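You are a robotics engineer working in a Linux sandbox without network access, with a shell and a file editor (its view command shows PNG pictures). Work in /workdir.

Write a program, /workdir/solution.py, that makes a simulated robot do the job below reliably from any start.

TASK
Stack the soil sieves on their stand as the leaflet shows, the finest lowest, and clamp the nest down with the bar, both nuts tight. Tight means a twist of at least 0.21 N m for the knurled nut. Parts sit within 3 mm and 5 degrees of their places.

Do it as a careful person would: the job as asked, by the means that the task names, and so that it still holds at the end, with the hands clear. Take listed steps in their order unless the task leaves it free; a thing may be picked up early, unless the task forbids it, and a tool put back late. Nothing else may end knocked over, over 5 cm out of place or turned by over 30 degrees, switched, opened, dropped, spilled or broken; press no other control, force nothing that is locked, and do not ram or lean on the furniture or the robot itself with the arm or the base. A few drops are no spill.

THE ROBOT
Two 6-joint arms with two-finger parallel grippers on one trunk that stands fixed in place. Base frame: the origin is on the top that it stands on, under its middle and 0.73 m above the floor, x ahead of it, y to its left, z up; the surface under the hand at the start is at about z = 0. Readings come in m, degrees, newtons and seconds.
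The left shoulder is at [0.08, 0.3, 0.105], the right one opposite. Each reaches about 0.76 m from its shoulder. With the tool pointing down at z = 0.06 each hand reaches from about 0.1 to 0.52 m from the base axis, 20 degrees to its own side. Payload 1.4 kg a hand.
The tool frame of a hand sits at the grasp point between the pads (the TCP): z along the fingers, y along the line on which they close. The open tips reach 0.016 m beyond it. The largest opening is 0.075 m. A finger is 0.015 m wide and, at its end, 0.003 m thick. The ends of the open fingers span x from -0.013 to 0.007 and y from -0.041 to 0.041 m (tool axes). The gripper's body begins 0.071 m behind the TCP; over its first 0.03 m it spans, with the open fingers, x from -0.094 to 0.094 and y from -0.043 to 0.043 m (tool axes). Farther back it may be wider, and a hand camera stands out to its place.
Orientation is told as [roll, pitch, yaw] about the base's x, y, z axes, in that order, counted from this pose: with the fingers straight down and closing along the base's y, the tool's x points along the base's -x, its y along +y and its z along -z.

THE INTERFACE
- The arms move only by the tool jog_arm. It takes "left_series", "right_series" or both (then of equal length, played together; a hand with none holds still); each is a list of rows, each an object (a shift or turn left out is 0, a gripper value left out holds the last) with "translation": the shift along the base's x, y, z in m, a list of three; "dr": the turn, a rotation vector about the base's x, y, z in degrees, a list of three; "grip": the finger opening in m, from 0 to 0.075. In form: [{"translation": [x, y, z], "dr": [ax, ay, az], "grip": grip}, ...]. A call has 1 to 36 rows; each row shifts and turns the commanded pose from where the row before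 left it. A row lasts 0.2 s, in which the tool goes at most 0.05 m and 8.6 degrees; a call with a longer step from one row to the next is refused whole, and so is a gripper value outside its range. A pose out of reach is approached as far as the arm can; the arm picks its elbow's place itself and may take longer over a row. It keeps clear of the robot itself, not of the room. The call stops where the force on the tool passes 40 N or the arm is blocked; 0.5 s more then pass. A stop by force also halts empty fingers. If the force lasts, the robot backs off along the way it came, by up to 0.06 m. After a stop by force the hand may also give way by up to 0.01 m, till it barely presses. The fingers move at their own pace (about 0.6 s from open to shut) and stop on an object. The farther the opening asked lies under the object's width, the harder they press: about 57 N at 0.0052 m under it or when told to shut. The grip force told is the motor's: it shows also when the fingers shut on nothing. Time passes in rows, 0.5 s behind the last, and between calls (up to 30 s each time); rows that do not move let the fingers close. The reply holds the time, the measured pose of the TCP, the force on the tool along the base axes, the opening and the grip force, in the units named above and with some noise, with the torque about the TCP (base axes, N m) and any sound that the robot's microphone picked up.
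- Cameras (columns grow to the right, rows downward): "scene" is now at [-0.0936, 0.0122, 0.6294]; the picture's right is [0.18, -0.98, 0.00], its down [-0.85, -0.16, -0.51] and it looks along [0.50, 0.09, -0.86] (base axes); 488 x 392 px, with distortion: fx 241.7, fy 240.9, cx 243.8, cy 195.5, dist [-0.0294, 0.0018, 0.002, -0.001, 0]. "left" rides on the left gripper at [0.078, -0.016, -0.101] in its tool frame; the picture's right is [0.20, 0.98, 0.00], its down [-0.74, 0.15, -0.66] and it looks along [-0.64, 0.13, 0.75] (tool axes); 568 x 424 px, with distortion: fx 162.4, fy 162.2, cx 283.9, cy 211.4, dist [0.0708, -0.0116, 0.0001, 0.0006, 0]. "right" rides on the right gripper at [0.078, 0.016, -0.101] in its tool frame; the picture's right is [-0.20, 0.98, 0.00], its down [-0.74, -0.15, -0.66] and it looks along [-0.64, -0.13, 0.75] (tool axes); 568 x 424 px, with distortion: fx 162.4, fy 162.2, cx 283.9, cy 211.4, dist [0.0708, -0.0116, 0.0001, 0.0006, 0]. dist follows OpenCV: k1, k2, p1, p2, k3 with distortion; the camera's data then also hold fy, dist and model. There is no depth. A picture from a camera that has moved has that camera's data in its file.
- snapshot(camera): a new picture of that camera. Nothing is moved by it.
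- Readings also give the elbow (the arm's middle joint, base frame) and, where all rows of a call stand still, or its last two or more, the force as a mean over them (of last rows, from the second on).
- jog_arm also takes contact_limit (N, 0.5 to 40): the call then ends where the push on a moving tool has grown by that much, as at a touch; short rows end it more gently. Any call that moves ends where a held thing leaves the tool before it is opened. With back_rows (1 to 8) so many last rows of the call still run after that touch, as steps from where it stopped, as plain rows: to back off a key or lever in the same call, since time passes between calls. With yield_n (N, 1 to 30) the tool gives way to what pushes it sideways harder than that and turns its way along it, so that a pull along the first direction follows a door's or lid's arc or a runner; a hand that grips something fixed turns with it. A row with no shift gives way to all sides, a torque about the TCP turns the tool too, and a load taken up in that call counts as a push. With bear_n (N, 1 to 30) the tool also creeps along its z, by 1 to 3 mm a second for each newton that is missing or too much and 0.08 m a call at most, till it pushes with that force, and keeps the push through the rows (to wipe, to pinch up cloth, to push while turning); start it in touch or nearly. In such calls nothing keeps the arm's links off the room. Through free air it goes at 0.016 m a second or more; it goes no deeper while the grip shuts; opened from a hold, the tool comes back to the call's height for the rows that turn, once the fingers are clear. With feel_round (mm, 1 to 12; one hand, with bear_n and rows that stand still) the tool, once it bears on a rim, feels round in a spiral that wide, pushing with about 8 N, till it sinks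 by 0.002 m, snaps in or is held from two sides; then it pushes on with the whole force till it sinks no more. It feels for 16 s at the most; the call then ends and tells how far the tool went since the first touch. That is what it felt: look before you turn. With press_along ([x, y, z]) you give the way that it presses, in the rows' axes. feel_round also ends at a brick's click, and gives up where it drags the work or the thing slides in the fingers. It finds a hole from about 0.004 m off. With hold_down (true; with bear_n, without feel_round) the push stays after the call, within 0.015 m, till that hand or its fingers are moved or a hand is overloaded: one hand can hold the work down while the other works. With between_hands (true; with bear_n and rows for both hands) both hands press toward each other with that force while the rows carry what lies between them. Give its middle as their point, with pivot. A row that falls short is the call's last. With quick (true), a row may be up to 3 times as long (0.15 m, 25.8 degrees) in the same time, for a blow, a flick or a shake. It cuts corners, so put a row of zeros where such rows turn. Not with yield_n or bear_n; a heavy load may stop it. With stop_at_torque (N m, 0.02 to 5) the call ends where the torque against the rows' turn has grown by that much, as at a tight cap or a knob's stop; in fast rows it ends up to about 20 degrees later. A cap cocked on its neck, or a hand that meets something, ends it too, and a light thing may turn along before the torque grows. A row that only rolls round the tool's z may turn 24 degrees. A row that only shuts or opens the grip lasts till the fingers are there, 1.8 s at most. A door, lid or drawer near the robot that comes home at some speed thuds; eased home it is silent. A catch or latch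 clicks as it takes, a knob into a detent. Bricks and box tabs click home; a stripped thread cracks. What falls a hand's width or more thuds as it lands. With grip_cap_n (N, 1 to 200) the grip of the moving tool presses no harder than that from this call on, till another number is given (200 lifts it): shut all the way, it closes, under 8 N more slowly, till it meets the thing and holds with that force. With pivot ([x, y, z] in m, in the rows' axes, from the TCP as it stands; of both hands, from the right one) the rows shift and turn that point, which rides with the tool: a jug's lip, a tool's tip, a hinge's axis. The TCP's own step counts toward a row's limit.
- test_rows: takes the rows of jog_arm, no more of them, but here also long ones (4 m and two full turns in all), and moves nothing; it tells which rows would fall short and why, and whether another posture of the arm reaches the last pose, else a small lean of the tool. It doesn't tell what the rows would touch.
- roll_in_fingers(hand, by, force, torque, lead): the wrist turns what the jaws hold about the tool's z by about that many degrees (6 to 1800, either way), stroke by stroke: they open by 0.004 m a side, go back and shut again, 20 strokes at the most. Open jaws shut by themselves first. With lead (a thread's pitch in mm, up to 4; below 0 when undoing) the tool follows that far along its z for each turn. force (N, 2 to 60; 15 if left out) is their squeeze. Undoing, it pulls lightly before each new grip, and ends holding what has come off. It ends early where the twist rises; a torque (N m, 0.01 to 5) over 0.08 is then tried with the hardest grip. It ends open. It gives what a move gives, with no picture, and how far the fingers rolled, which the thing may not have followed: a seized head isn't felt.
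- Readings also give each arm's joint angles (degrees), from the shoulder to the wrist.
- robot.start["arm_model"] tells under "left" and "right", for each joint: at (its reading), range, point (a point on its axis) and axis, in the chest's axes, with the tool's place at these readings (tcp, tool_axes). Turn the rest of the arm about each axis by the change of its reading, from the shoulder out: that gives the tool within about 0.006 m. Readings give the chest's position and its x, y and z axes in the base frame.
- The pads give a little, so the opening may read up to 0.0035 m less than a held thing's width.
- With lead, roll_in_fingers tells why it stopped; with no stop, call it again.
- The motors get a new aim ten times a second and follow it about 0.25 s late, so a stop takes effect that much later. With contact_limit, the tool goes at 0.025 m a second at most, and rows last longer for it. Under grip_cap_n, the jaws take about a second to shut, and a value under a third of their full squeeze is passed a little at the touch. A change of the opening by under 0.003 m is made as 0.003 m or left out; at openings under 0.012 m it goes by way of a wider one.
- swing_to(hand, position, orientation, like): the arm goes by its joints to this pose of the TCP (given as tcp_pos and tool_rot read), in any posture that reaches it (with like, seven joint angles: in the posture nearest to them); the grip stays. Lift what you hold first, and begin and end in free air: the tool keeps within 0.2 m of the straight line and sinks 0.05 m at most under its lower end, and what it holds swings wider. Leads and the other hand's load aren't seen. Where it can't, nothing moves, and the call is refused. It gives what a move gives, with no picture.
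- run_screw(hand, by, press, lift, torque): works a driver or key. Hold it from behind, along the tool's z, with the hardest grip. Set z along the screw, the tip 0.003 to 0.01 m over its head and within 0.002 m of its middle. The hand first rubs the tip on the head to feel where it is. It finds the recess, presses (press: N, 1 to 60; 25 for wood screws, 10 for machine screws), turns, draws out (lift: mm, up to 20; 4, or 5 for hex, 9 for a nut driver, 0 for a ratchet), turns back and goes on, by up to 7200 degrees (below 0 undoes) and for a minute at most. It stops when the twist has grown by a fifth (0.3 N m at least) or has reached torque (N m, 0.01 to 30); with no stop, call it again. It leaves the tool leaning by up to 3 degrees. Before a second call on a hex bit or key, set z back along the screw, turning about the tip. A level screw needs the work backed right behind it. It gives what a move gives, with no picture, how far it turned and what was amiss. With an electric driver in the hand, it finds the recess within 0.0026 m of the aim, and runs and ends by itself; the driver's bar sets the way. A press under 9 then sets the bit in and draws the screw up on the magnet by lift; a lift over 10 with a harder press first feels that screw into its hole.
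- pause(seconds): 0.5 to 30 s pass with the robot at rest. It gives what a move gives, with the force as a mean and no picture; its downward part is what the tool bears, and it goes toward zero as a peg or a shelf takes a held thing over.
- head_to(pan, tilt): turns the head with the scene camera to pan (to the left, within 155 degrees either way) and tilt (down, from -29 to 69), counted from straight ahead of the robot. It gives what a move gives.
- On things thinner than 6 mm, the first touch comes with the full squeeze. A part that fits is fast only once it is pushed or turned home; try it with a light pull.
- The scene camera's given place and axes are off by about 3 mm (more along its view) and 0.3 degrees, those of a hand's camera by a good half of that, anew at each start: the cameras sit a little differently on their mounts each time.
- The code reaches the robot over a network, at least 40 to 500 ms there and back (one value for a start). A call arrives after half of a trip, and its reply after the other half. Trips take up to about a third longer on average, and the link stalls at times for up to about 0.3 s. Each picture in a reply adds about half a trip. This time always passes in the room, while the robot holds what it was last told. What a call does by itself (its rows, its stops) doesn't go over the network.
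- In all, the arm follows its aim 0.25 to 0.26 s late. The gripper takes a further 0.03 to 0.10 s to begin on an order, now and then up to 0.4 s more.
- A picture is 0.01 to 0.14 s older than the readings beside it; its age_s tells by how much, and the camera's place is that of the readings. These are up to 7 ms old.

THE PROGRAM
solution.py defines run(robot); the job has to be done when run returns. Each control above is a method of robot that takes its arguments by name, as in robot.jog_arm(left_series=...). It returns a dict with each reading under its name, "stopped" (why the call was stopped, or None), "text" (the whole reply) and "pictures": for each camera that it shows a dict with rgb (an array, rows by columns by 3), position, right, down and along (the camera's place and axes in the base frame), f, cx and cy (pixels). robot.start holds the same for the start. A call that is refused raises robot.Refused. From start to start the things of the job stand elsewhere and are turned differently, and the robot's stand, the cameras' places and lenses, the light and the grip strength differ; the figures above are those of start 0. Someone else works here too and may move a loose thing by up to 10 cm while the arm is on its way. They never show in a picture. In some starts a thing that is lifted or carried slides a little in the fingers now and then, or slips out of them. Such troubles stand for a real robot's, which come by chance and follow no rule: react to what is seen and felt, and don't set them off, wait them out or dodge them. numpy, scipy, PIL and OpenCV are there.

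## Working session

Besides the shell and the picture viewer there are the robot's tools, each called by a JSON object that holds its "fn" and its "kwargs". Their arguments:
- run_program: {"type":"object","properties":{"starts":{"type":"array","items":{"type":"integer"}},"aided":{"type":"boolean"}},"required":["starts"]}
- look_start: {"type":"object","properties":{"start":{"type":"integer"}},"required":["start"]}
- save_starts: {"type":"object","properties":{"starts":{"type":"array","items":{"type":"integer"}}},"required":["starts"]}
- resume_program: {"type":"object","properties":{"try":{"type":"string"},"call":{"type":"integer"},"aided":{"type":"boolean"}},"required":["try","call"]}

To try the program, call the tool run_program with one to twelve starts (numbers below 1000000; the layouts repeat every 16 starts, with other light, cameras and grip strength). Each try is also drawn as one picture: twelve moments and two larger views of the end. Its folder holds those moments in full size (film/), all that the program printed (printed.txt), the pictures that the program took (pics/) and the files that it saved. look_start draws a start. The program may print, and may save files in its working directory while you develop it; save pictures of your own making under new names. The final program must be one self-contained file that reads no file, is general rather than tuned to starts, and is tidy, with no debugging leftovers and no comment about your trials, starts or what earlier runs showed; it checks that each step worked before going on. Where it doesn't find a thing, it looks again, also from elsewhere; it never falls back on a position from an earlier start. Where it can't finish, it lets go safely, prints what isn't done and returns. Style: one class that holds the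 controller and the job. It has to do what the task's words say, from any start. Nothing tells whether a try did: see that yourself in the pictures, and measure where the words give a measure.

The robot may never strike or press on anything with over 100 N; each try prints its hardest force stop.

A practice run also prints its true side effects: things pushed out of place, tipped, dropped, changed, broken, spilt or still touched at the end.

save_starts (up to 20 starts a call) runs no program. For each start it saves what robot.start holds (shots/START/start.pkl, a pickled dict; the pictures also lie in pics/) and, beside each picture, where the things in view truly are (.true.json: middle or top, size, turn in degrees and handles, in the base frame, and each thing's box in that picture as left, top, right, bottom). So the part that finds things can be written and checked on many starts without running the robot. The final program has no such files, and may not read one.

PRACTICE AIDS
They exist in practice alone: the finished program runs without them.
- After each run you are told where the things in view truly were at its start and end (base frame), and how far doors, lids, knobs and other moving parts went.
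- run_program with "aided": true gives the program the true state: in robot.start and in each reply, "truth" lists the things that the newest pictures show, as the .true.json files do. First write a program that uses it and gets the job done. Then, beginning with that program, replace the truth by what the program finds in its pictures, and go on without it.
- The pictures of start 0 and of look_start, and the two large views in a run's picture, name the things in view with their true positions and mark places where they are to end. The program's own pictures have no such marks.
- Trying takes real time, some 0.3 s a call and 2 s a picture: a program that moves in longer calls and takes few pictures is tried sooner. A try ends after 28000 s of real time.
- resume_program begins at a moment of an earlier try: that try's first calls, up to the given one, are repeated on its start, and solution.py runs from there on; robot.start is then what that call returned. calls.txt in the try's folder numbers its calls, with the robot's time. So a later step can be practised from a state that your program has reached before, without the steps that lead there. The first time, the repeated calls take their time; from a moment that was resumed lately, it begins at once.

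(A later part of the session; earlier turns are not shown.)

```bash
cd /workdir && python3 dev/brief.py 40 | cut -c1-260
```

```text
## start112 p1.4 b0.9 g1.2 y1.8 r1.2 l0.9 strokes 0
   false x4: @182 r sight stand sc 0.14 ev 434 su 3.6 | @182 r sight stand sc 0.24 ev 481 su 5.1 | @350 l sight bar sc 0.91 ev 135 su 73.6 | @468 l sight stand sc 0.64 ev 294 su 27.7
   ! #182 fit the lid yet: the stand is not as it was.
   ! #256 fit the bar yet: the bar does not go into its seat.
   ! #293 fit the bar yet: the bar does not go into its seat.
   ! #330 fit the bar yet: the bar does not go into its seat.
   ! #350 fit the bar yet: the bar was not where it had been.
   ! #395 fit the bar yet: the bar does not go into its seat.
   ! #432 fit the bar yet: the bar does not go into its seat.
   ! #463 fit the bar yet: the bar does not go into its seat.
   ! #522 fit the bar yet: the bar does not go into its seat.
   ! #557 fit the bar yet: the bar does not go into its seat.
   ! #590 fit the bar yet: the bar does not go into its seat.
   ! #668 fit the bar yet: the bar does not go into its seat.
## start113 p0.7 b0.1 g1.3 y0.7 r1.5 l0.6 b0.9 n0.3 n0.4 strokes 44
## start114 p2.4 b0.3 g1.2 y1.6 r0.8 l1.7 b0.9 n1.3 n1.3 strokes 42
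   false x1: @21 r sight red sc 0.00 ev 38 su 0.8
   ! slide bar @197 5mm 0deg
   ! slide nut 1 @234 6mm 0deg
## start115 p2.0 b0.2 g0.4 y1.2 r1.4 l1.1 b0.7 n0.4 n1.0 strokes 43
   false x2: @19 r sight green sc 0.47 ev 61 su 0.6 | @30 r sight pan sc 0.07 ev 255 su 3.3
   ! #30 fit the pan yet: the pan was not where it had been.
## start116 p1.4 b2.0 g1.5 y1.2 r0.8 l0.5 b1.8 n0.1 n0.2 strokes 47
   ! slide yellow @115 4mm 1deg
## start117 p0.4 b1.0 g0.6 y0.7 r1.7 l0.4 b0.8 n1.2 n0.7 strokes 42
## start118 p0.3 b0.5 g0.4 y0.2 r0.7 l0.7 b1.2 n0.5 n1.6 strokes 41
   ! slide pan @38 4mm 4deg
   ! #388 put on nut 2 yet: the nut 2 does not go into its seat.
## start119 p0.6 b0.5 g1.3 y0.9 r0.4 l0.4 strokes 0
   false x1: @205 l sight bar sc 0.09 ev 191 su 1.3
   ! #205 fit the bar yet: the bar was not where it had been.
   ! #208 fit the bar yet: the bar is out of reach.
   ! #216 fit the bar yet: the bar is out of reach.
   ! #224 fit the bar yet: the bar is out of reach.
   ! #232 fit the bar yet: the bar is out of reach.
   ! #240 fit the bar yet: the bar is out of reach.
   ! #248 fit the bar yet: the bar is out of reach.
   ! #256 fit the bar yet: the bar is out of reach.
   ! #264 fit the bar yet: the bar is out of reach.
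   ! #272 fit the bar yet: the bar is out of reach.
   ! #280 fit the bar yet: the bar is out of reach.
   ! #288 fit the bar yet: the bar is out of reach.
## start124 p1.2 b0.0 g0.5 y1.1 r1.2 l1.1 b1.2 n0.2 n0.6 strokes 44
   ! slide pan @37 4mm 2deg
## start125 p2.3 b0.4 g1.2 y0.2 r0.8 l0.3 b0.9 n0.1 n0.7 strokes 41
   false x2: @30 r sight red sc 0.00 ev 16 su 0.1 | @145 l sight red sc 0.05 ev 269 su 0.4
   ! #145 fit the red yet: the red was not where it had been.
## start126 p0.5 b0.1 g0.6 y0.7 strokes 0
   false x29: @17 r sight nut 1 sc 0.15 ev 27 su 3.8 | @145 l sight stand sc 0.09 ev 306 su 2.6 | @145 l sight stand sc 0.09 ev 319 su 2.8 | @149 l sight stand sc 0.08 ev 321 su 5.6
   ! #145 fit the red yet: the stand is not as it was.
   ! #149 fit the red yet: the stand is not as it was.
   ! #153 fit the red yet: the stand is not as it was.
   ! #182 fit the red yet: the stand is not as it was.
   ! #186 fit the red yet: the stand is not as it was.
   ! #190 fit the red yet: the stand is not as it was.
   ! #216 fit the red yet: the stand is not as it was.
   ! #220 fit the red yet: the stand is not as it was.
   ! #224 fit the red yet: the stand is not as it was.
   ! #247 fit the red yet: the stand is not as it was.
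   ! #251 fit the red yet: the stand is not as it was.
   ! #255 fit the red yet: the stand is not as it was.
## start127 p1.4 b1.0 g1.2 y1.4 r0.8 l0.8 b0.4 n1.1 n0.4 strokes 44
   false x1: @147 r sight red sc 0.03 ev 268 su 0.8
   ! #147 fit the red yet: the red was not where it had been.
   ! slide bar @223 6mm 1deg
```

View /workdir/runs/040_start126/film.png

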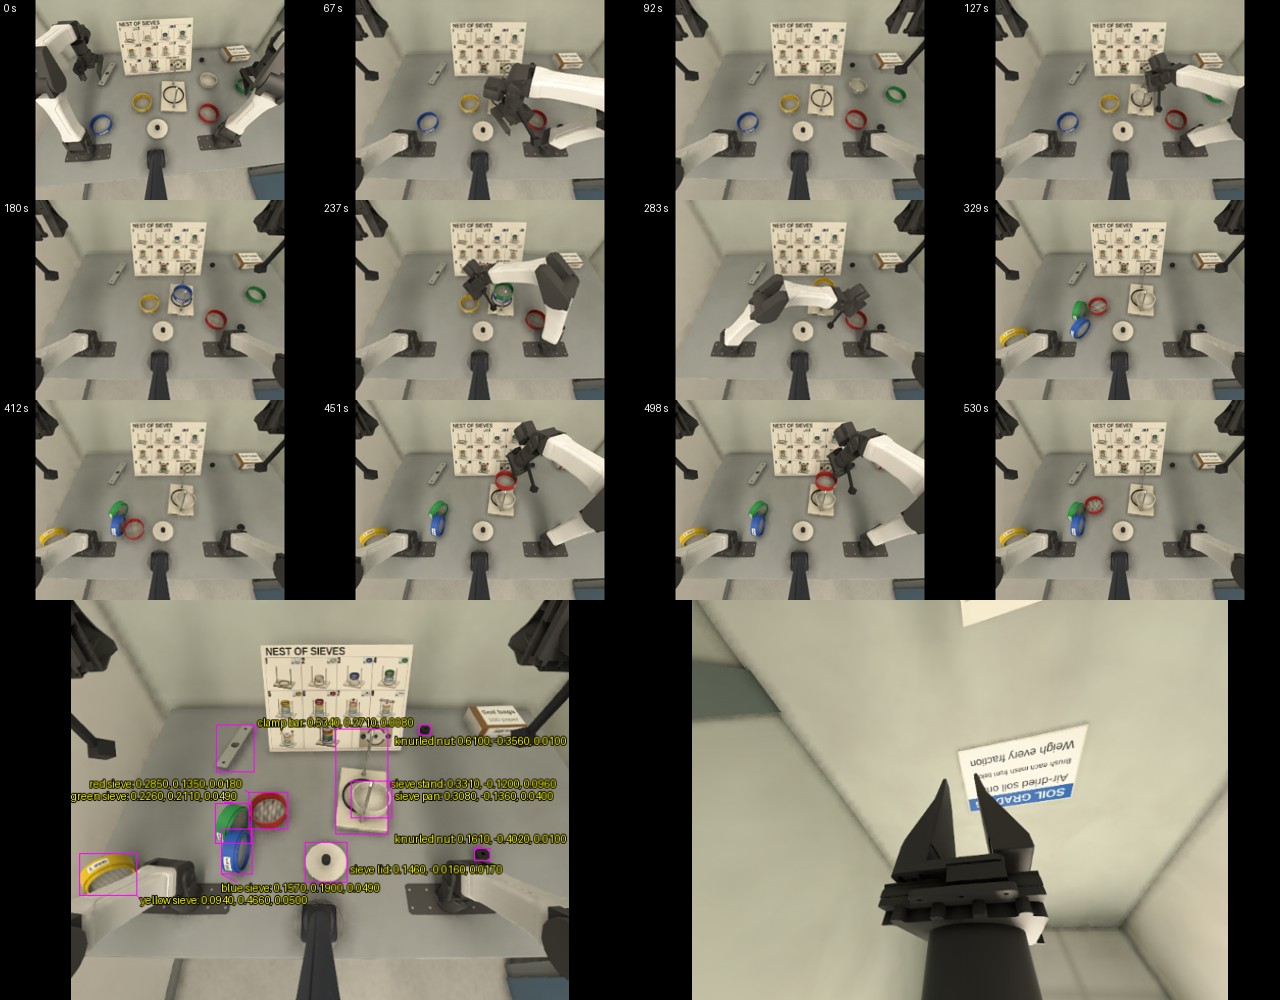

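```bash
cd /workdir && cat dev/seg.sh; dev/seg.sh 40 126 112 148 | cut -c1-220
```

```text
#!/bin/bash
# seg.sh run start a b [grep -v pattern]
python3 - "$@" <<'PY'
import sys,re
r,s,a,b=sys.argv[1:5];n=0;k=0;skip=sys.argv[5] if len(sys.argv)>5 else '^$'
for l in open('/workdir/runs/%03d_start%s/out.txt'%(int(r),s)):
    m=re.match(r'  [#@](\d+) ',l);n=int(m[1]) if m else n
    if int(a)<=n<=int(b) and not re.search('^   ALL|route|'+skip,l):
        print(l.rstrip().replace(', ',',').replace(' jog_','').replace('0.','.')[:150]);k+=1
        if k>=45: print('...');break
PY
  @112 r sight yellow True sc .72 ev 307 su 1.1 d [ .7 -.6 -.2 -.   .  -. ] [.2991,.0548,.0,.0]
  #113 r 11 t237.5 [.3135,.037,.0474] F [-.7,-.2,1.3] T [-.01,.02,-.01] w .0258 .1   {'contact_limit': 20}
  @114 r sight yellow True sc .65 ev 310 su .0 d [-.  -.2  .1 -.   .   . ] [.2991,.0548,.0,.0]
  #115 r 1 t239.1 [.3144,.0371,.0471] F [.1,1.2,2.6] T [-.08,.05,.0] w .003 55.2   {'grip_cap_n': 200}
  #116 r 7 t241.2 [.3151,.0366,.0848] F [-.3,-.5,-1.4] T [.04,-.06,-.03] w .003 55.9
  @117 r watch yellow True sc .70 ev 288 su 1.2 d [-1.1  .5 -.5  .2  .2  .1] [1.8 47.4 29.5] lean .4
  #118 r 14 t246.2 [.3449,-.1555,.1599] F [2.0,1.5,2.0] T [-.03,.0,-.04] w .003 56.3
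  @119 r watch yellow True sc .75 ev 280 su .8 d [-.1 -.3 -.4  .4 -.   . ] [1.8 47.4 29.5] lean .3
  @119 r sight stand True sc .65 ev 317 su 1.0 d [ .  -.6  .7 -.1  .   . ] [.3376,-.1196,.0,172.965]
  #120 r 4 t248.6 [.3461,-.1554,.1563] F [-.5,.3,1.2] T [-.05,.01,-.04] w .003 55.3
  @121 r watch yellow True sc .77 ev 280 su .8 d [-.1 -.3 -.4  .4 -.  -. ] [1.8 47.4 29.5] lean .2
  @121 r sight stand True sc .65 ev 311 su 1.6 d [-.5 -.7  .8 -.1 -.   .1] [.3376,-.1196,.0,172.9616]
   MISS at 15: [-.7 -.8 14.9 -.2 -.1 -.1]
  #122 r 4 t25.9 [.3466,-.1549,.1526] F [-.4,.4,.2] T [-.01,.0,-.03] w .003 55.9
  @123 r watch yellow True sc .76 ev 280 su .9 d [-.2 -.3 -.4  .4 -.  -. ] [1.8 47.4 29.4] lean .2
  @123 r sight stand True sc .66 ev 312 su 1.3 d [-.1 -.7  .7 -.1 -.   .1] [.3376,-.1196,.0,172.9594]
   MISS at 11: [-.1 -.2 11.3 -.1 -.2 -. ]
  #124 r 10 t254.5 [.3468,-.1557,.1446] F [1.2,.5,.9] T [-.11,.01,-.02] w .003 56.7
  @125 r watch yellow True sc .79 ev 269 su .5 d [-.1 -.3 -.2  .3 -.  -. ] [1.8 47.4 29.4] lean .3
  @125 r sight stand True sc .70 ev 309 su 1.2 d [-.1 -.6  .7 -.1 -.1  .1] [.3376,-.1196,.0,172.9565]
   MISS at 3: [-.5 -1.   3.8 -.1  .3  .2]
  #126 r 3 t256.6 [.3468,-.154,.1428] F [1.5,-.1,-.3] T [-.02,-.03,.04] w .003 56.2   {'contact_limit': 12}
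  @127 r watch yellow True sc .79 ev 270 su .3 d [-.  -.3 -.1  .3 -.  -. ] [1.8 47.4 29.4] lean .1
  @127 r sight stand True sc .68 ev 316 su 2.2 d [ 1.2 -.6  .2 -.1  .1 -.1] [.3376,-.1196,.0,172.9614]
   MISS at 2: [-.2  .1  1.9 -.1  .1  .3]
  #128 r 4 t259.0 [.347,-.1544,.1421] F [-1.8,-.8,-1.8] T [-.01,-.07,.01] w .0039 7.3   {'grip_cap_n': 4}
  #129 r 1 t26.1 [.3476,-.1536,.1422] F [3.2,1.4,.3] T [-.02,.02,.01] w .0258 .1
  #130 r 5 t261.9 [.3499,-.1526,.1703] F [-2.1,-1.1,-1.2] T [.0,-.06,.01] w .0258 .1
  @131 r sight stand True sc .67 ev 307 su .6 d [-.1 -.7  .2  .1 -.  -.1] [.3376,-.1196,.0,172.9622]
  @131 r sight yellow True sc .77 ev 316 su .1 d [ .2 -.1  .1  .3  .   .2] [.0007,.0001,.097,.0,-.0071,-.3336]
   SEAT yellow [ .7  .1 -. ] .3
== MARK next fit the red 131 real 495 []
  #132 r 12 t266.2 [.2919,-.2942,.4787] F [-.1,-.1,1.5] T [.0,.08,.06] w .0258 .1
  @133 s sight stand True sc .76 ev 376 su .2 d [ .1 -.2  .  -.  -.   .2] [.3376,-.1196,.0,172.9591]
  @133 s sight lid True sc .94 ev 76 su .2 d [ .   .2  .4 -.  -.   . ] [.1521,-.0153,.0,.0]
  @133 s sight red True sc .85 ev 110 su .1 d [ .1  .1 -.1  .1 -.   . ] [.2065,-.2823,.0,.0]
CHOOSE red 0 3.89 left ('tilt 44',array([-.005 , .0488, .031 ])) 1.9s
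  #134 l 29 t276.1 [.2461,-.2376,.0676] F [-2.1,3.8,.0] T [.03,.03,-.05] w .026 .1
  #135 l 2 t277.2 [.2465,-.2392,.0664] F [-1.1,5.0,-.4] T [.06,-.01,.01] w .026 .2
  @136 l sight red True sc .83 ev 332 su 1.3 d [-.4  2.1  .4 -.2 -.  -.5] [.2065,-.2823,.0,.0]
  @136 l sight stand True sc .79 ev 232 su .8 d [ .2 -.2 -.8  .2  .   .1] [.3375,-.1196,.0,172.9477]
  #137 l 3 t279.4 [.2464,-.2403,.0556] F [.1,-.2,1.7] T [.03,-.01,.0] w .026 .0
  @138 l sight red True sc .84 ev 326 su .9 d [ .7  .2  .   .1 -.  -.2] [.2065,-.2823,.0,.0]
  #139 l 11 t282.8 [.2453,-.2401,.028] F [-.3,3.0,-.2] T [.04,-.01,-.03] w .026 .1   {'contact_limit': 20}
  @140 l sight red True sc .83 ev 286 su .7 d [-.5  .1 -.4  .1 -.  -.1] [.2065,-.2823,.0,.0]
...
```

```bash
cd /workdir && awk '/#134 /,/#146 /' runs/040_start126/out.txt | cut -c1-200; grep -n "route" runs/040_start126/out.txt | sed -n 20,30p; python3 dev/show.py 40:126 136 138 140 143 145
```

```text
  #134 jog_ l 29 t276.1 [0.2461, -0.2376, 0.0676] F [-2.1, 3.8, 0.0] T [0.03, 0.03, -0.05] w 0.026 0.1   
  #135 jog_ l 2 t277.2 [0.2465, -0.2392, 0.0664] F [-1.1, 5.0, -0.4] T [0.06, -0.01, 0.01] w 0.026 0.2   
  @136 l sight red True sc 0.83 ev 332 su 1.3 d [-0.4  2.1  0.4 -0.2 -0.  -0.5] [0.2065, -0.2823, 0.0, 0.0]
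  @136 l sight stand True sc 0.79 ev 232 su 0.8 d [ 0.2 -0.2 -0.8  0.2  0.   0.1] [0.3375, -0.1196, 0.0, 172.9477]
  #137 jog_ l 3 t279.4 [0.2464, -0.2403, 0.0556] F [0.1, -0.2, 1.7] T [0.03, -0.01, 0.0] w 0.026 0.0   
  @138 l sight red True sc 0.84 ev 326 su 0.9 d [ 0.7  0.2  0.   0.1 -0.  -0.2] [0.2065, -0.2823, 0.0, 0.0]
  #139 jog_ l 11 t282.8 [0.2453, -0.2401, 0.028] F [-0.3, 3.0, -0.2] T [0.04, -0.01, -0.03] w 0.026 0.1   {'contact_limit': 20}
  @140 l sight red True sc 0.83 ev 286 su 0.7 d [-0.5  0.1 -0.4  0.1 -0.  -0.1] [0.2065, -0.2823, 0.0, 0.0]
  #141 jog_ l 1 t284.4 [0.2454, -0.2407, 0.0274] F [1.9, -4.5, 2.1] T [0.16, 0.05, -0.02] w 0.0032 55.8   {'grip_cap_n': 200}
  #142 jog_ l 7 t286.6 [0.2455, -0.2391, 0.0624] F [-0.3, -0.4, -2.9] T [-0.03, -0.06, -0.04] w 0.0032 56.1   
  @143 l watch red True sc 0.86 ev 263 su 5.8 d [ 0.9  0.8 -3.   0.4 -1.6  0.3] [ 19.3 -47.8  23.3] lean 0.3
  route left 5 2.7s room -0.024
  #144 jog_ l 18 t292.3 [0.3673, -0.0782, 0.1702] F [3.0, -2.8, 1.3] T [-0.06, 0.01, 0.01] w 0.0032 55.6   
  @145 l watch red True sc 0.86 ev 242 su 0.5 d [ 0.1 -0.1 -0.2  0.1  0.   0.1] [ 19.3 -47.8  23.3] lean 1.2
  @145 l sight stand False sc 0.09 ev 306 su 2.6 d [-0.6  0.8  2.3 -0.2 -0.2  0.2] [0.3375, -0.1196, 0.0, 172.9491]
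  @145 l sight stand False sc 0.09 ev 319 su 2.8 d [ 3.8  7.4  0.4 -0.9  1.1  0.5] [0.3375, -0.1196, 0.0, 172.9491]
Could not fit the red yet: the stand is not as it was.
== MARK failed 145 real 543 []
  @146 l watch red True sc 0.86 ev 242 su 0.7 d [ 0.1 -0.1 -0.1  0.1  0.   0.1] [ 19.3 -47.8  23.3] lean 1.2
  @147 s sight stand True sc 0.41 ev 303 su 0.7 d [-0.  -0.1  0.8  0.2 -0.1 -0. ] [0.3373, -0.1194, 0.0, 173.0233]
  @147 s sight lid True sc 0.94 ev 76 su 0.1 d [ 0.1  0.2  0.3 -0.  -0.   0. ] [0.152, -0.0153, 0.0, 0.0]
  route left 2 1.2s room 0.012
  #148 jog_ l 2 t296.0 [0.3681, -0.0757, 0.1697] F [0.5, -0.8, 0.8] T [-0.05, 0.0, -0.01] w 0.0032 56.2   
  @149 l watch red True sc 0.86 ev 242 su 0.5 d [ 0.1 -0.2 -0.1  0.1  0.   0.1] [ 19.3 -47.8  23.3] lean 1.1
  @149 l sight stand False sc 0.08 ev 321 su 5.6 d [10.8  4.3 -0.2 -0.5 -0.1  2.4] [0.3373, -0.1194, 0.0, 173.0234]
  @149 l sight stand False sc 0.11 ev 373 su 10.5 d [31.4 11.6  9.9 -1.6  4.7  2. ] [0.3373, -0.1194, 0.0, 173.0234]
Could not fit the red yet: the stand is not as it was.
== MARK failed 149 real 570 []
  @150 l watch red True sc 0.86 ev 242 su 0.4 d [ 0.1 -0.2 -0.1  0.1  0.   0.1] [ 19.3 -47.8  23.3] lean 1.1
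  @151 s sight stand True sc 0.41 ev 303 su 0.9 d [ 0.  -0.2  0.8  0.3 -0.2  0. ] [0.3372, -0.1193, 0.0, 173.1407]
  @151 s sight lid True sc 0.94 ev 76 su 0.1 d [ 0.1  0.1  0.3 -0.  -0.   0. ] [0.152, -0.0154, 0.0, 0.0]
  route left 2 0.6s room 0.012
  #152 jog_ l 2 t300.0 [0.3683, -0.0751, 0.1696] F [1.9, -3.4, 4.1] T [0.01, 0.07, 0.01] w 0.0032 55.8   
  @153 l watch red True sc 0.86 ev 241 su 0.4 d [ 0.1 -0.2 -0.1  0.1  0.   0.1] [ 19.3 -47.9  23.3] lean 0.9
  @153 l sight stand False sc 0.09 ev 270 su 9.9 d [-27.5  13.6  17.8  -2.2  -1.5  -2.8] [0.3372, -0.1193, 0.0, 173.1409]
  @153 l sight stand False sc 0.12 ev 392 su 9.9 d [17.4 23.7 20.  -3.7  4.6 -0.5] [0.3372, -0.1193, 0.0, 173.1409]
Could not fit the red yet: the stand is not as it was.
== MARK failed 153 real 595 []
  @154 l watch red True sc 0.86 ev 241 su 0.4 d [ 0.1 -0.2 -0.1  0.1  0.   0.1] [ 19.3 -47.9  23.3] lean 0.9
  @155 s sight stand True sc 0.41 ev 304 su 0.8 d [ 0.2 -0.3  0.9  0.2 -0.2  0. ] [0.3373, -0.1193, 0.0, 173.1882]
  @155 s sight lid True sc 0.94 ev 76 su 0.1 d [ 0.   0.1  0.4 -0.  -0.   0. ] [0.1519, -0.0154, 0.0, 0.0]
  route left 5 3.3s room 0.014
  #156 jog_ l 18 t313.4 [0.3021, 0.1588, 0.0582] F [2.5, -1.3, -0.5] T [0.0, -0.05, -0.04] w 0.0032 56.1   
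  @157 l watch red False sc 0.37 ev 261 su 0.4 d [ 0.1 -0.4  0.2  0.3  0.   0.1] [ 19.3 -47.9  23.3] lean 1.1
  #158 jog_ l 14 t316.9 [0.3008, 0.1601, 0.0366] F [-2.9, 1.9, 3.5] T [0.16, 0.25, -0.01] w 0.0032 55.7 stopped in row 10 (left hand): the force on the tool changed by as muc  {'contact_limit': 20}
  #159 jog_ l 4 t318.4 [0.3013, 0.161, 0.0366] F [0.9, -0.3, 5.8] T [0.27, 0.46, -0.04] w 0.0039 6.4   {'grip_cap_n': 4}
  #160 jog_ l 1 t319.5 [0.3019, 0.1595, 0.0372] F [0.8, -0.4, 2.7] T [0.05, 0.14, -0.01] w 0.026 0.3   
  #161 jog_ l 7 t321.6 [0.3017, 0.1587, 0.0756] F [-0.3, 0.9, -2.4] T [-0.02, -0.07, -0.04] w 0.026 0.0   
  seek @162 red False ['0.00', '0.00']
  route left 2 0.7s room 0.063
  #163 jog_ l 14 t326.2 [0.285, 0.2929, 0.4385] F [-0.4, -1.6, 2.2] T [0.02, 0.07, 0.0] w 0.026 0.1   
  @164 s sight stand False sc 0.35 ev 373 su 0.6 d [0.6 0.2 0.1 0.1 0.  0.4] [0.3373, -0.1193, 0.0, 173.1883]
  @164 s sight lid True sc 0.94 ev 76 su 0.1 d [ 0.   0.1  0.4 -0.  -0.   0. ] [0.1519, -0.0154, 0.0, 0.0]
  seek @164 stand False ['0.28', '0.20']
  route left 2 0.4s room 0.064
  #166 jog_ l 15 t333.5 [0.2509, 0.0434, 0.1292] F [-2.1, 2.6, -0.2] T [0.0, -0.04, -0.06] w 0.026 0.0   
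  @167 l sight red True sc 0.77 ev 209 su 0.0 d [-0.   0.1 -0.1  0.2 -0.3 -0.3] [0.2834, 0.1151, 0.0001, 0.0, -0.3682, 0.189]
  seek @167 red True ['0.78', '0.41', '0.25', '0.34', '0.23', '0.22', '0.26', '0.75', '0.31', '0.67', '0.30', '0.56', '0.32', '0.24', '0.35', '0.36', '0.28', '0.23', '0.38', '0.50', '0.77']
  route left 2 0.2s room 0.066
  #168 jog_ l 13 t343.6 [0.1963, 0.1267, 0.1277] F [2.1, -1.8, 1.0] T [0.02, 0.02, 0.03] w 0.026 0.1   
  @169 l sight red True sc 0.82 ev 217 su 0.0 d [ 0.1  0.7 -0.8  0.  -0.4 -0.4] [0.2842, 0.1161, 0.0008, 0.0, -0.0017, 0.5492]
  seek @169 red True ['0.82', '0.81', '0.82', '0.48', '0.34', '0.42', '0.21', '0.56', '0.81', '0.68', '0.29', '0.60', '0.23', '0.32', '0.31', '0.26', '0.24', '0.21', '0.23', '0.24', '0.82']
  route left 2 0.2s room 0.079
  #170 jog_ l 19 t353.3 [0.2842, 0.2938, 0.4405] F [0.6, -1.5, -2.3] T [0.03, -0.02, 0.0] w 0.026 0.1   
CHOOSE red 0 4.00 right ('tilt 28', array([-0.005 , -0.0488,  0.031 ])) 8.1s
  route right 3 0.5s room 0.022
  #171 jog_ r 21 t361.1 [0.3032, 0.1046, 0.0887] F [-0.8, 0.6, 1.1] T [-0.01, 0.05, 0.0] w 0.0258 0.0   
  @172 r sight red True sc 0.72 ev 279 su 0.3 d [-0.8 -0.7  1.1 -0.6  0.  -0.1] [0.285, 0.1161, -0.0003, 0.0, 0.3417, 0.1711]
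  #173 jog_ r 3 t363.0 [0.3047, 0.1053, 0.0758] F [-0.2, 0.7, 1.3] T [-0.01, 0.02, 0.01] w 0.0258 0.0   
  @174 r sight red True sc 0.72 ev 289 su 1.1 d [-0.9  0.1  0.3 -0.1 -0.  -0.1] [0.2854, 0.116, -0.0003, 0.0, 0.3216, 0.1036]
  #175 jog_ r 11 t366.4 [0.3053, 0.1051, 0.0499] F [-0.8, 0.9, 1.9] T [-0.02, 0.04, 0.02] w 0.0258 0.1   {'contact_limit': 20}
  @176 r sight red True sc 0.68 ev 292 su 0.7 d [-0.6  0.1  0.1  0.2 -0.  -0. ] [0.2856, 0.1159, -0.0003, 0.0, 0.2357, 0.1327]
  #177 jog_ r 2 t368.1 [0.3059, 0.1052, 0.0479] F [-0.6, -0.5, 1.4] T [-0.03, 0.04, -0.03] w 0.0258 0.1   
  #178 jog_ r 1 t369.2 [0.3056, 0.1055, 0.0479] F [-0.1, -0.3, 0.1] T [0.01, -0.01, -0.02] w 0.0028 55.7   {'grip_cap_n': 200}
  #179 jog_ r 7 t371.3 [0.3069, 0.1054, 0.0848] F [-0.1, 0.4, -2.9] T [0.05, -0.01, 0.01] w 0.0028 56.0   
  @180 r watch red True sc 0.77 ev 274 su 4.9 d [-0.9  1.  -3.2  0.6  0.6  1.7] [10.8 48.  26.9] lean 1.9
  route right 5 2.0s room 0.012
  #181 jog_ r 16 t377.3 [0.3475, -0.1535, 0.1869] F [-1.5, 0.4, -2.2] T [-0.05, -0.03, 0.0] w 0.0028 56.2   
  @182 r watch red True sc 0.80 ev 265 su 1.1 d [ 0.1  0.4  0.1 -0.2  0.1  0.1] [10.5 48.  26.7] lean 0.1
  @182 r sight stand False sc 0.24 ev 353 su 0.6 d [-0.4 -0.4  0.1  0.2 -0.1 -0.2] [0.3371, -0.1193, 0.0, 173.1991]
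  @182 r sight stand False sc 0.24 ev 353 su 0.3 d [-0.4 -0.5  0.2  0.3 -0.2 -0.3] [0.3371, -0.1193, 0.0, 173.1991]
Could not fit the red yet: the stand is not as it was.
== MARK failed 182 real 776 []
  @183 r watch red True sc 0.80 ev 266 su 0.6 d [ 0.  -0.1 -0.   0.   0.   0.1] [10.5 48.  26.7] lean 0.1
  @184 s sight stand True sc 0.36 ev 285 su 0.1 d [ 0.6  0.2  0.2 -0.   0.4  0.4] [0.3369, -0.1198, 0.0, 172.6438]
  @184 s sight lid True sc 0.95 ev 76 su 0.1 d [ 0.1  0.1  0.3 -0.  -0.   0. ] [0.1517, -0.0154, 0.0, 0.0]
  route right 2 1.4s room 0.012
  #185 jog_ r 2 t381.4 [0.3462, -0.1536, 0.1864] F [1.8, 1.2, 1.9] T [-0.02, 0.02, 0.04] w 0.0028 55.7   
  @186 r watch red True sc 0.80 ev 266 su 0.4 d [-0.  -0.1 -0.   0.   0.   0.1] [10.5 48.  26.7] lean 0.1
  @186 r sight stand False sc 0.25 ev 352 su 0.8 d [ 0.  -0.3  0.2  0.4  0.4 -0.6] [0.3369, -0.1198, 0.0, 172.644]
  @186 r sight stand False sc 0.24 ev 351 su 0.4 d [ 0.  -0.4  0.3  0.4  0.4 -0.6] [0.3369, -0.1198, 0.0, 172.644]
Could not fit the red yet: the stand is not as it was.
== MARK failed 186 real 787 []
  @187 r watch red True sc 0.81 ev 266 su 0.4 d [ 0.  -0.1 -0.   0.1  0.   0.1] [10.5 48.  26.7] lean 0.1
  @188 s sight stand True sc 0.38 ev 264 su 0.2 d [ 0.1  0.1  0.3  0.   0.1 -0.1] [0.3367, -0.1198, 0.0, 172.6875]
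  @188 s sight lid True sc 0.95 ev 76 su 0.1 d [ 0.1  0.1  0.3 -0.  -0.   0. ] [0.1517, -0.0154, 0.0, 0.0]
  route right 2 0.5s room 0.011
  #189 jog_ r 2 t385.3 [0.3464, -0.1543, 0.1864] F [-0.5, -0.4, -2.2] T [-0.04, -0.02, -0.03] w 0.0028 55.4   
  @190 r watch red True sc 0.80 ev 266 su 0.3 d [ 0.  -0.1  0.   0.   0.   0.1] [10.5 48.  26.7] lean 0.1
  @190 r sight stand False sc 0.21 ev 355 su 0.4 d [-0.4  0.1 -0.5  0.3  0.4 -0.6] [0.3367, -0.1198, 0.0, 172.6878]
  @190 r sight stand False sc 0.20 ev 353 su 0.3 d [-0.3  0.1 -0.4  0.3  0.3 -0.6] [0.3367, -0.1198, 0.0, 172.6878]
Could not fit the red yet: the stand is not as it was.
== MARK failed 190 real 795 []
  @191 r watch red True sc 0.81 ev 266 su 0.5 d [ 0.  -0.1 -0.   0.   0.   0.1] [10.5 48.  26.7] lean 0.1
  @192 s sight stand True sc 0.38 ev 274 su 0.2 d [ 0.1 -0.2  0.4 -0.   0.2  0.1] [0.3368, -0.1198, 0.0, 172.5373]
  @192 s sight lid True sc 0.95 ev 76 su 0.1 d [ 0.   0.1  0.4 -0.  -0.   0. ] [0.1517, -0.0154, 0.0, 0.0]
  route right 4 1.1s room 0.011
  #193 jog_ r 17 t397.3 [0.1775, 0.1317, 0.0889] F [-2.0, -3.7, -1.6] T [-0.01, -0.03, 0.04] w 0.0028 56.0   
  @194 r watch red True sc 0.66 ev 272 su 0.4 d [ 0.   0.2 -0.  -0.2  0.   0.1] [10.5 48.  26.7] lean 0.3
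  #195 jog_ r 15 t401.5 [0.1771, 0.1328, 0.052] F [0.1, -1.0, 1.8] T [-0.03, -0.01, -0.01] w 0.0028 56.3   {'contact_limit': 20}
  #196 jog_ r 4 t403.0 [0.177, 0.1335, 0.051] F [-1.3, -3.0, -0.4] T [0.04, -0.04, 0.02] w 0.0035 6.8   {'grip_cap_n': 4}
  #197 jog_ r 1 t404.1 [0.1764, 0.1337, 0.0512] F [-0.5, -1.6, 0.4] T [-0.01, 0.03, 0.0] w 0.0265 0.0   
  #198 jog_ r 7 t406.2 [0.1776, 0.1344, 0.0906] F [0.4, -0.8, -1.9] T [0.03, 0.0, 0.01] w 0.0265 0.2   
  @199 r sight red True sc 0.67 ev 298 su 0.2 d [ 0.1  1.5 -0.6 -0.6  0.1  0.1] [0.156, 0.1246, 0.0, 0.0]
  seek @199 red True ['0.67', '0.67']
  route right 3 0.6s room 0.020
  #200 jog_ r 21 t412.4 [0.2913, -0.2934, 0.4829] F [-0.6, 1.5, 2.7] T [-0.01, 0.07, 0.03] w 0.0265 0.1   
  @201 s sight stand False sc 0.35 ev 377 su 0.3 d [ 0.1 -0.   0.1  0.1 -0.2 -0.1] [0.3369, -0.1197, 0.0, 172.5341]
  @201 s sight lid True sc 0.95 ev 76 su 0.1 d [ 0.   0.1  0.4 -0.  -0.   0. ] [0.1517, -0.0153, 0.0, 0.0]
  @201 s sight red True sc 0.78 ev 120 su 0.1 d [-1.  -0.3  0.4  0.1  0.  -0. ] [0.1565, 0.1255, 0.0, 0.0]
  seek @201 stand False ['0.28', '0.19']
CHOOSE red 0 4.00 right ('tilt 28', array([-0.005 , -0.0488,  0.031 ])) 1.7s
  route right 3 0.4s room 0.022
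  #202 jog_ r 21 t421.6 [0.1735, 0.1233, 0.0927] F [-0.7, -2.3, 0.9] T [-0.04, 0.03, 0.04] w 0.0265 0.0   
  #203 jog_ r 2 t422.7 [0.1749, 0.1245, 0.0911] F [-2.1, -3.9, -1.1] T [-0.05, 0.05, 0.06] w 0.0265 0.1   
  @204 r sight red True sc 0.67 ev 279 su 4.6 d [-2.  -0.5  0.8 -0.2 -1.2  0.5] [0.1565, 0.1255, 0.0, 0.0]
  @204 r sight lid True sc 0.94 ev 17 su 1.7 d [-5.2  1.5  1.7  0.2  2.  -0.9] [0.1517, -0.0153, 0.0, 0.0]
  #205 jog_ r 3 t424.7 [0.1765, 0.1254, 0.0793] F [0.3, 0.6, 0.7] T [-0.05, -0.01, -0.05] w 0.0265 0.1   
  @206 r sight red True sc 0.68 ev 286 su 0.5 d [-0.2 -0.4  0.5 -0.1  0.1  0.1] [0.1563, 0.1256, 0.0, 0.0]
  #207 jog_ r 11 t428.1 [0.178, 0.1248, 0.0503] F [-1.5, -1.4, 2.6] T [-0.03, 0.03, -0.01] w 0.0265 0.2   {'contact_limit': 20}
  @208 r sight red True sc 0.56 ev 289 su 0.7 d [ 0.2 -0.3  0.6  0.2  0.   0.1] [0.1563, 0.1257, 0.0, 0.0]
  #209 jog_ r 2 t429.8 [0.1775, 0.1269, 0.0496] F [-1.9, -3.7, -0.6] T [0.01, -0.03, -0.03] w 0.0265 0.1   
  #210 jog_ r 2 t430.9 [0.1772, 0.1271, 0.0499] F [-1.5, -2.9, -0.7] T [0.06, -0.01, -0.03] w 0.0265 0.0   
  #211 jog_ r 2 t432.0 [0.1767, 0.1271, 0.05] F [1.3, 1.6, -0.6] T [0.03, -0.02, -0.01] w 0.0265 0.1   
  #212 jog_ r 1 t433.1 [0.1761, 0.1262, 0.0492] F [1.3, 3.5, 0.5] T [-0.04, 0.01, -0.02] w 0.003 56.2   {'grip_cap_n': 200}
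  #213 jog_ r 7 t435.2 [0.1775, 0.1242, 0.0879] F [0.3, 1.2, -3.7] T [0.05, -0.06, -0.05] w 0.003 56.2   
  @214 r watch red True sc 0.66 ev 272 su 3.5 d [-1.2  1.7 -0.4 -0.1  0.2  0.5] [10.2 47.5 27.3] lean 0.5
  route right 4 1.8s room 0.012
  #215 jog_ r 18 t441.1 [0.3466, -0.1572, 0.186] F [2.8, 2.0, 2.5] T [-0.05, 0.03, 0.01] w 0.003 56.0   
  @216 r watch red True sc 0.81 ev 264 su 0.1 d [-0.  -0.2  0.   0.2 -0.  -0. ] [10.2 47.5 27.3] lean 0.4
  @216 r sight stand False sc 0.24 ev 359 su 3.9 d [ 2.4 -2.9 -1.3  0.7 -0.1 -0.5] [0.3368, -0.1198, 0.0, 172.5339]
  @216 r sight stand False sc 0.19 ev 355 su 0.7 d [ 1.  -1.9 -1.2  0.9  0.8  0. ] [0.3368, -0.1198, 0.0, 172.5339]
Could not fit the red yet: the stand is not as it was.
== MARK failed 216 real 870 []
  @217 r watch red True sc 0.80 ev 265 su 0.1 d [-0.  -0.2  0.1  0.2 -0.   0. ] [10.2 47.5 27.3] lean 0.4
  @218 s sight stand True sc 0.42 ev 280 su 0.6 d [ 0.   0.2 -0.1  0.2 -0.3 -0.1] [0.3365, -0.1198, 0.0, 172.8083]
  @218 s sight lid True sc 0.95 ev 76 su 0.1 d [ 0.1  0.1  0.3 -0.  -0.   0. ] [0.1517, -0.0153, 0.0, 0.0]
  route right 2 0.5s room 0.011
  #219 jog_ r 2 t445.0 [0.3483, -0.1559, 0.1873] F [-0.5, -0.6, 0.3] T [-0.01, 0.0, -0.02] w 0.003 55.8   
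  @220 r watch red True sc 0.82 ev 264 su 0.2 d [-0.  -0.2  0.   0.2 -0.   0. ] [10.2 47.5 27.3] lean 0.1
  @220 r sight stand False sc 0.20 ev 353 su 1.0 d [ 1.2 -2.7 -0.4  0.9 -0.  -0. ] [0.3365, -0.1198, 0.0, 172.8084]
  @220 r sight stand False sc 0.20 ev 354 su 0.7 d [ 1.2 -2.6 -0.6  0.9 -0.  -0.1] [0.3365, -0.1198, 0.0, 172.8084]
Could not fit the red yet: the stand is not as it was.
== MARK failed 220 real 877 []
  @221 r watch red True sc 0.82 ev 264 su 0.2 d [-0.  -0.2  0.1  0.2 -0.   0. ] [10.2 47.5 27.3] lean 0.1
  @222 s sight stand True sc 0.37 ev 265 su 0.1 d [-0.  -0.1  0.2 -0.  -0.1  0.1] [0.3366, -0.1197, 0.0, 172.7733]
  @222 s sight lid True sc 0.94 ev 76 su 0.1 d [ 0.   0.1  0.3 -0.  -0.   0. ] [0.1517, -0.0154, 0.0, 0.0]
  route right 2 0.4s room 0.012
  #223 jog_ r 2 t448.8 [0.3483, -0.156, 0.1872] F [-0.3, 0.0, 0.9] T [-0.01, 0.05, -0.04] w 0.003 55.9   
  @224 r watch red True sc 0.82 ev 264 su 0.2 d [-0.  -0.2 -0.   0.3 -0.  -0. ] [10.2 47.5 27.3] lean 0.1
  @224 r sight stand False sc 0.21 ev 365 su 1.5 d [ 2.4 -3.7 -0.8  0.6 -0.6 -0.4] [0.3366, -0.1197, 0.0, 172.7736]
  @224 r sight stand False sc 0.20 ev 353 su 0.4 d [ 1.  -2.8 -0.3  0.8 -0.1 -0. ] [0.3366, -0.1197, 0.0, 172.7736]
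Could not fit the red yet: the stand is not as it was.
== MARK failed 224 real 885 []
  @225 r watch red True sc 0.82 ev 264 su 0.2 d [ 0.  -0.2  0.1  0.2 -0.   0. ] [10.2 47.5 27.3] lean 0.1
  @226 s sight stand True sc 0.37 ev 266 su 0.1 d [ 0.1 -0.1  0.3 -0.1 -0.1  0.1] [0.3367, -0.1197, 0.0, 172.7806]
  @226 s sight lid True sc 0.95 ev 76 su 0.1 d [ 0.1  0.1  0.3 -0.  -0.   0. ] [0.1517, -0.0154, 0.0, 0.0]
  route right 3 0.9s room 0.012
  #227 jog_ r 13 t460.0 [0.4004, -0.3529, 0.0845] F [-0.3, -0.3, 1.7] T [-0.02, 0.05, -0.01] w 0.0028 55.9   
  @228 r watch red True sc 0.78 ev 269 su 1.1 d [ 0.2 -0.   1.  -2.4  0.4  0.4] [ 9.6 47.5 28.1] lean 2.8
  @228 r sight stand True sc 0.93 ev 23 su 0.2 d [ 0.9 -1.5 -4.5  0.5  0.2  0.2] [0.3366, -0.1197, 0.0, 172.7587]
  #229 jog_ r 16 t464.6 [0.3973, -0.3516, 0.04] F [0.1, 0.9, 3.9] T [0.07, 0.24, 0.04] w 0.0028 56.3   {'contact_limit': 20}
  #230 jog_ r 4 t466.1 [0.3974, -0.3517, 0.0399] F [0.9, 0.7, 5.7] T [-0.05, 0.21, -0.01] w 0.0037 6.0   {'grip_cap_n': 4}
  #231 jog_ r 1 t467.2 [0.3976, -0.3509, 0.0391] F [-2.4, 0.5, -0.2] T [-0.02, 0.04, 0.01] w 0.0258 0.0   
  #232 jog_ r 7 t469.3 [0.3984, -0.3518, 0.0782] F [0.6, 0.4, -2.0] T [-0.06, -0.02, -0.04] w 0.0258 0.0   
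  @233 r sight red True sc 0.78 ev 289 su 0.2 d [ 0.1  1.1 -0.4 -0.  -0.1 -0.2] [0.4132, -0.3007, 0.0, 0.0]
  seek @233 red True ['0.78', '0.78']
  route right 3 0.3s room 0.018
  #234 jog_ r 14 t474.0 [0.2919, -0.2952, 0.4797] F [-0.2, -0.5, -3.2] T [0.03, -0.07, 0.04] w 0.0258 0.0   
  @235 s sight stand False sc 0.35 ev 376 su 0.2 d [ 0.2 -0.1  0.2  0.1 -0.1  0.1] [0.3366, -0.1197, 0.0, 172.7193]
  @235 s sight lid True sc 0.95 ev 76 su 0.1 d [ 0.   0.1  0.4 -0.  -0.   0. ] [0.1516, -0.0154, 0.0, 0.0]
  seek @235 stand False ['0.28']
CHOOSE red 0 4.00 right ('tilt 28', array([-0.005 , -0.0488,  0.031 ])) 0.6s
  route right 3 0.3s room 0.022
  #236 jog_ r 14 t480.6 [0.3933, -0.3492, 0.083] F [-1.3, -0.3, 1.0] T [0.01, 0.0, 0.04] w 0.0258 0.0   
  #237 jog_ r 2 t481.7 [0.3928, -0.3514, 0.082] F [-1.5, 1.1, -0.5] T [0.02, 0.02, 0.05] w 0.0258 0.1   
  @238 r sight red True sc 0.78 ev 282 su 1.0 d [-0.7 -0.4  0.6 -0.  -0.1 -0.2] [0.4131, -0.3012, 0.0, 0.0]
  @238 r sight stand True sc 0.92 ev 25 su 1.5 d [-0.8  0.5  1.2 -0.   0.1  0.1] [0.3366, -0.1198, 0.0, 172.7972]
  #239 jog_ r 3 t483.7 [0.3936, -0.353, 0.0708] F [0.2, 1.1, 1.2] T [-0.01, 0.02, 0.0] w 0.0258 0.1   
  @240 r sight red True sc 0.78 ev 292 su 0.1 d [-0.1 -0.   0.1  0.1 -0.  -0. ] [0.4127, -0.3004, 0.0, 0.0]
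  #241 jog_ r 11 t487.1 [0.3924, -0.3538, 0.0419] F [0.4, 0.5, 0.9] T [-0.01, 0.06, 0.0] w 0.0258 0.1   {'contact_limit': 20}
  @242 r sight red True sc 0.74 ev 288 su 0.9 d [ 0.7 -0.1  0.1  0.2  0.1  0.1] [0.4127, -0.3004, 0.0, 0.0]
  #243 jog_ r 1 t488.9 [0.3921, -0.3538, 0.0416] F [-0.1, 0.2, 2.2] T [0.01, 0.07, 0.04] w 0.003 55.2   {'grip_cap_n': 200}
  #244 jog_ r 7 t491.0 [0.3918, -0.355, 0.0797] F [-1.7, 1.2, -2.6] T [-0.03, -0.03, 0.02] w 0.003 56.3   
  @245 r watch red True sc 0.82 ev 273 su 5.5 d [-2.6  0.4 -0.8  0.1  0.   0.5] [10.5 47.6 28.5] lean 0.4
  route right 4 1.0s room 0.009
  #246 jog_ r 14 t496.3 [0.3414, -0.1584, 0.1867] F [2.9, 2.2, 0.6] T [0.0, -0.04, 0.01] w 0.003 56.2   
  @247 r watch red True sc 0.80 ev 265 su 0.2 d [-0.  -0.  -0.2  0.   0.   0. ] [10.5 47.6 28.5] lean 0.3
  @247 r sight stand False sc 0.23 ev 349 su 0.3 d [ 1.  -0.2  0.3  0.   0.3  0. ] [0.3367, -0.1198, 0.0, 172.8042]
  @247 r sight stand False sc 0.23 ev 350 su 0.0 d [ 1.  -0.1  0.2  0.   0.3  0.1] [0.3367, -0.1198, 0.0, 172.8042]
Could not fit the red yet: the stand is not as it was.
== MARK failed 247 real 943 []
  @248 r watch red True sc 0.81 ev 265 su 0.2 d [-0.  -0.  -0.2  0.   0.   0. ] [10.5 47.6 28.5] lean 0.3
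  @249 s sight stand True sc 0.39 ev 278 su 0.6 d [ 0.2 -0.2  0.4 -0.1  0.4  0.1] [0.3368, -0.1198, 0.0, 172.5077]
  @249 s sight lid True sc 0.95 ev 76 su 0.1 d [ 0.1  0.1  0.3 -0.  -0.   0. ] [0.1517, -0.0154, 0.0, 0.0]
  route right 2 0.9s room 0.011
  #250 jog_ r 3 t500.3 [0.3457, -0.1589, 0.1862] F [-1.7, 0.0, -2.8] T [-0.03, 0.03, -0.04] w 0.003 55.9   
  @251 r watch red True sc 0.81 ev 266 su 0.1 d [-0.  -0.  -0.2  0.1 -0.   0. ] [10.5 47.6 28.5] lean 0.3
  @251 r sight stand False sc 0.25 ev 354 su 0.3 d [ 0.9 -0.7  1.5  0.1  0.1 -0.2] [0.3368, -0.1198, 0.0, 172.508]
  @251 r sight stand False sc 0.25 ev 354 su 0.1 d [ 1.  -0.7  1.4  0.1  0.2 -0.2] [0.3368, -0.1198, 0.0, 172.508]
Could not fit the red yet: the stand is not as it was.
== MARK failed 251 real 951 []
  @252 r watch red True sc 0.82 ev 266 su 0.1 d [-0.  -0.  -0.2  0.1  0.   0. ] [10.5 47.6 28.5] lean 0.3
  @253 s sight stand True sc 0.38 ev 279 su 0.2 d [ 0.1 -0.   0.3 -0.   0.1 -0.1] [0.3369, -0.1198, 0.0, 172.558]
  @253 s sight lid True sc 0.95 ev 76 su 0.1 d [ 0.   0.1  0.3 -0.  -0.   0. ] [0.1517, -0.0154, 0.0, 0.0]
  route right 2 0.4s room 0.011
  #254 jog_ r 2 t504.1 [0.3461, -0.1578, 0.1872] F [-2.2, -2.1, -2.5] T [0.0, -0.02, -0.06] w 0.003 56.7   
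  @255 r watch red True sc 0.82 ev 266 su 0.2 d [-0.   0.  -0.2  0.1  0.   0. ] [10.5 47.6 28.5] lean 0.2
  @255 r sight stand False sc 0.26 ev 358 su 0.2 d [ 1.8 -0.6  0.8  0.1  0.6 -0.2] [0.3369, -0.1198, 0.0, 172.5583]
  @255 r sight stand False sc 0.26 ev 358 su 0.1 d [ 1.8 -0.6  0.9  0.1  0.4 -0.1] [0.3369, -0.1198, 0.0, 172.5583]
Could not fit the red yet: the stand is not as it was.
  route right 5 0.9s room 0.012
  #256 jog_ r 18 t514.8 [0.3139, 0.128, 0.0931] F [-2.1, -3.9, -0.8] T [0.0, -0.03, -0.05] w 0.003 56.1   
  @257 r watch red True sc 0.80 ev 273 su 0.4 d [-0.1  0.1 -0.5  0.1 -0.   0. ] [10.5 47.6 28.5] lean 0.8
  #258 jog_ r 16 t519.2 [0.311, 0.1287, 0.0511] F [-0.1, -1.0, 0.3] T [-0.03, -0.02, -0.03] w 0.003 56.0   {'contact_limit': 20}
  #259 jog_ r 4 t520.7 [0.311, 0.1286, 0.05] F [1.7, 1.9, 0.6] T [-0.04, -0.02, -0.02] w 0.0037 7.0   {'grip_cap_n': 4}
  #260 jog_ r 1 t521.8 [0.3109, 0.1295, 0.0506] F [-1.7, -3.6, -0.1] T [-0.07, -0.01, 0.01] w 0.0258 0.1   
  #261 jog_ r 7 t523.9 [0.3108, 0.1301, 0.0883] F [1.0, 0.4, -1.8] T [0.0, -0.04, 0.0] w 0.0258 0.1   
  @262 r sight red True sc 0.73 ev 291 su 0.1 d [-0.  -0.7  0.3 -0.1  0.1  0.4] [0.2915, 0.1382, 0.0, 0.0]
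  seek @262 red True ['0.73', '0.73', '0.73']
  route right 3 0.3s room 0.020
  #263 jog_ r 21 t530.1 [0.2923, -0.2958, 0.4767] F [-0.3, -1.1, 1.1] T [-0.03, 0.04, 0.04] w 0.0258 0.1   
Not done: fit the red, fit the lid, fit the bar, put on nut 1, run down nut 1, put on nut 2, run down nut 2, tighten nut 1, tighten nut 2
left [-0.3  0.2 -0.3 -3.3  2.6 -0.1] [0.  0.4 0.2 0.3 0.3 0. ] [-0.7  1.1 -0.2] base [ -7.1  -5.8   1.8   2.4 -11.   -1.2] sd [0.6 0.6 0.8 0.7 0.6 1.4] [1.2 1.1 1.3]
right [-0.   0.5 -0.5  5.7 -1.5  0.1] [0.  0.4 0.5 0.2 0.3 0. ] [ 3.8 -0.1 -3.5] base [ 27.3   6.2  -3.   -4.3 -16.6  -0.3] sd [0.8 0.6 0.9 0.7 1.  1.6] [1.3 1.4 1.5]
leaflet True [ 0.5271 -0.0561  0.    ] 0.8 [0.0033 0.0036 0.     0.7401 0.     0.    ]
stand True [ 0.3368 -0.1198  0.    ] 172.6 [0.0044 0.0043 0.     3.7063 0.     0.    ]
packet True [ 0.6567 -0.6106  0.    ] 4.6 [0.0126 0.0119 0.     8.461  0.     0.    ]
lid True [ 0.1516 -0.0153  0.    ] 0.0 [0.0015 0.0014 0.     0.     0.     0.    ]
blue True [ 0.3367 -0.1199  0.041 ] 172.6 [0.0003 0.0003 0.0001 0.     0.1719 0.1719]
green True [ 0.3363 -0.1202  0.069 ] 172.6 [0.0003 0.0003 0.0001 0.     0.1719 0.1719]
yellow True [ 0.3361 -0.1198  0.097 ] 172.6 [0.0003 0.0003 0.0001 0.     0.1719 0.1719]
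red True [0.2915 0.1382 0.    ] 0.0 [0.0047 0.0042 0.     0.     0.     0.    ]
pan True [ 0.3364 -0.12    0.018 ] 172.6 [0.0003 0.0003 0.0001 0.     0.1719 0.1719]
nut 1 True [ 0.1667 -0.4026  0.    ] 0.0 [0.0022 0.002  0.     0.     0.     0.    ]
nut 2 True [ 0.6178 -0.3575  0.    ] 0.0 [0.0026 0.0025 0.     0.     0.     0.    ]
bar True [0.5415 0.2714 0.    ] 163.5 [0.0024 0.0021 0.     0.7769 0.     0.    ]
187:  route right 3 0.3s room 0.012
194:  route right 3 1.3s room 0.022
205:  route right 6 3.9s room 0.012
232:  route right 3 0.4s room 0.010
239:  route right 3 0.6s room 0.022
251:  route right 4 1.1s room 0.012
278:  route right 3 0.2s room 0.012
284:  route left 3 5.1s room 0.004
296:  route left 5 2.7s room -0.024
306:  route left 2 1.2s room 0.012
316:  route left 2 0.6s room 0.012
```

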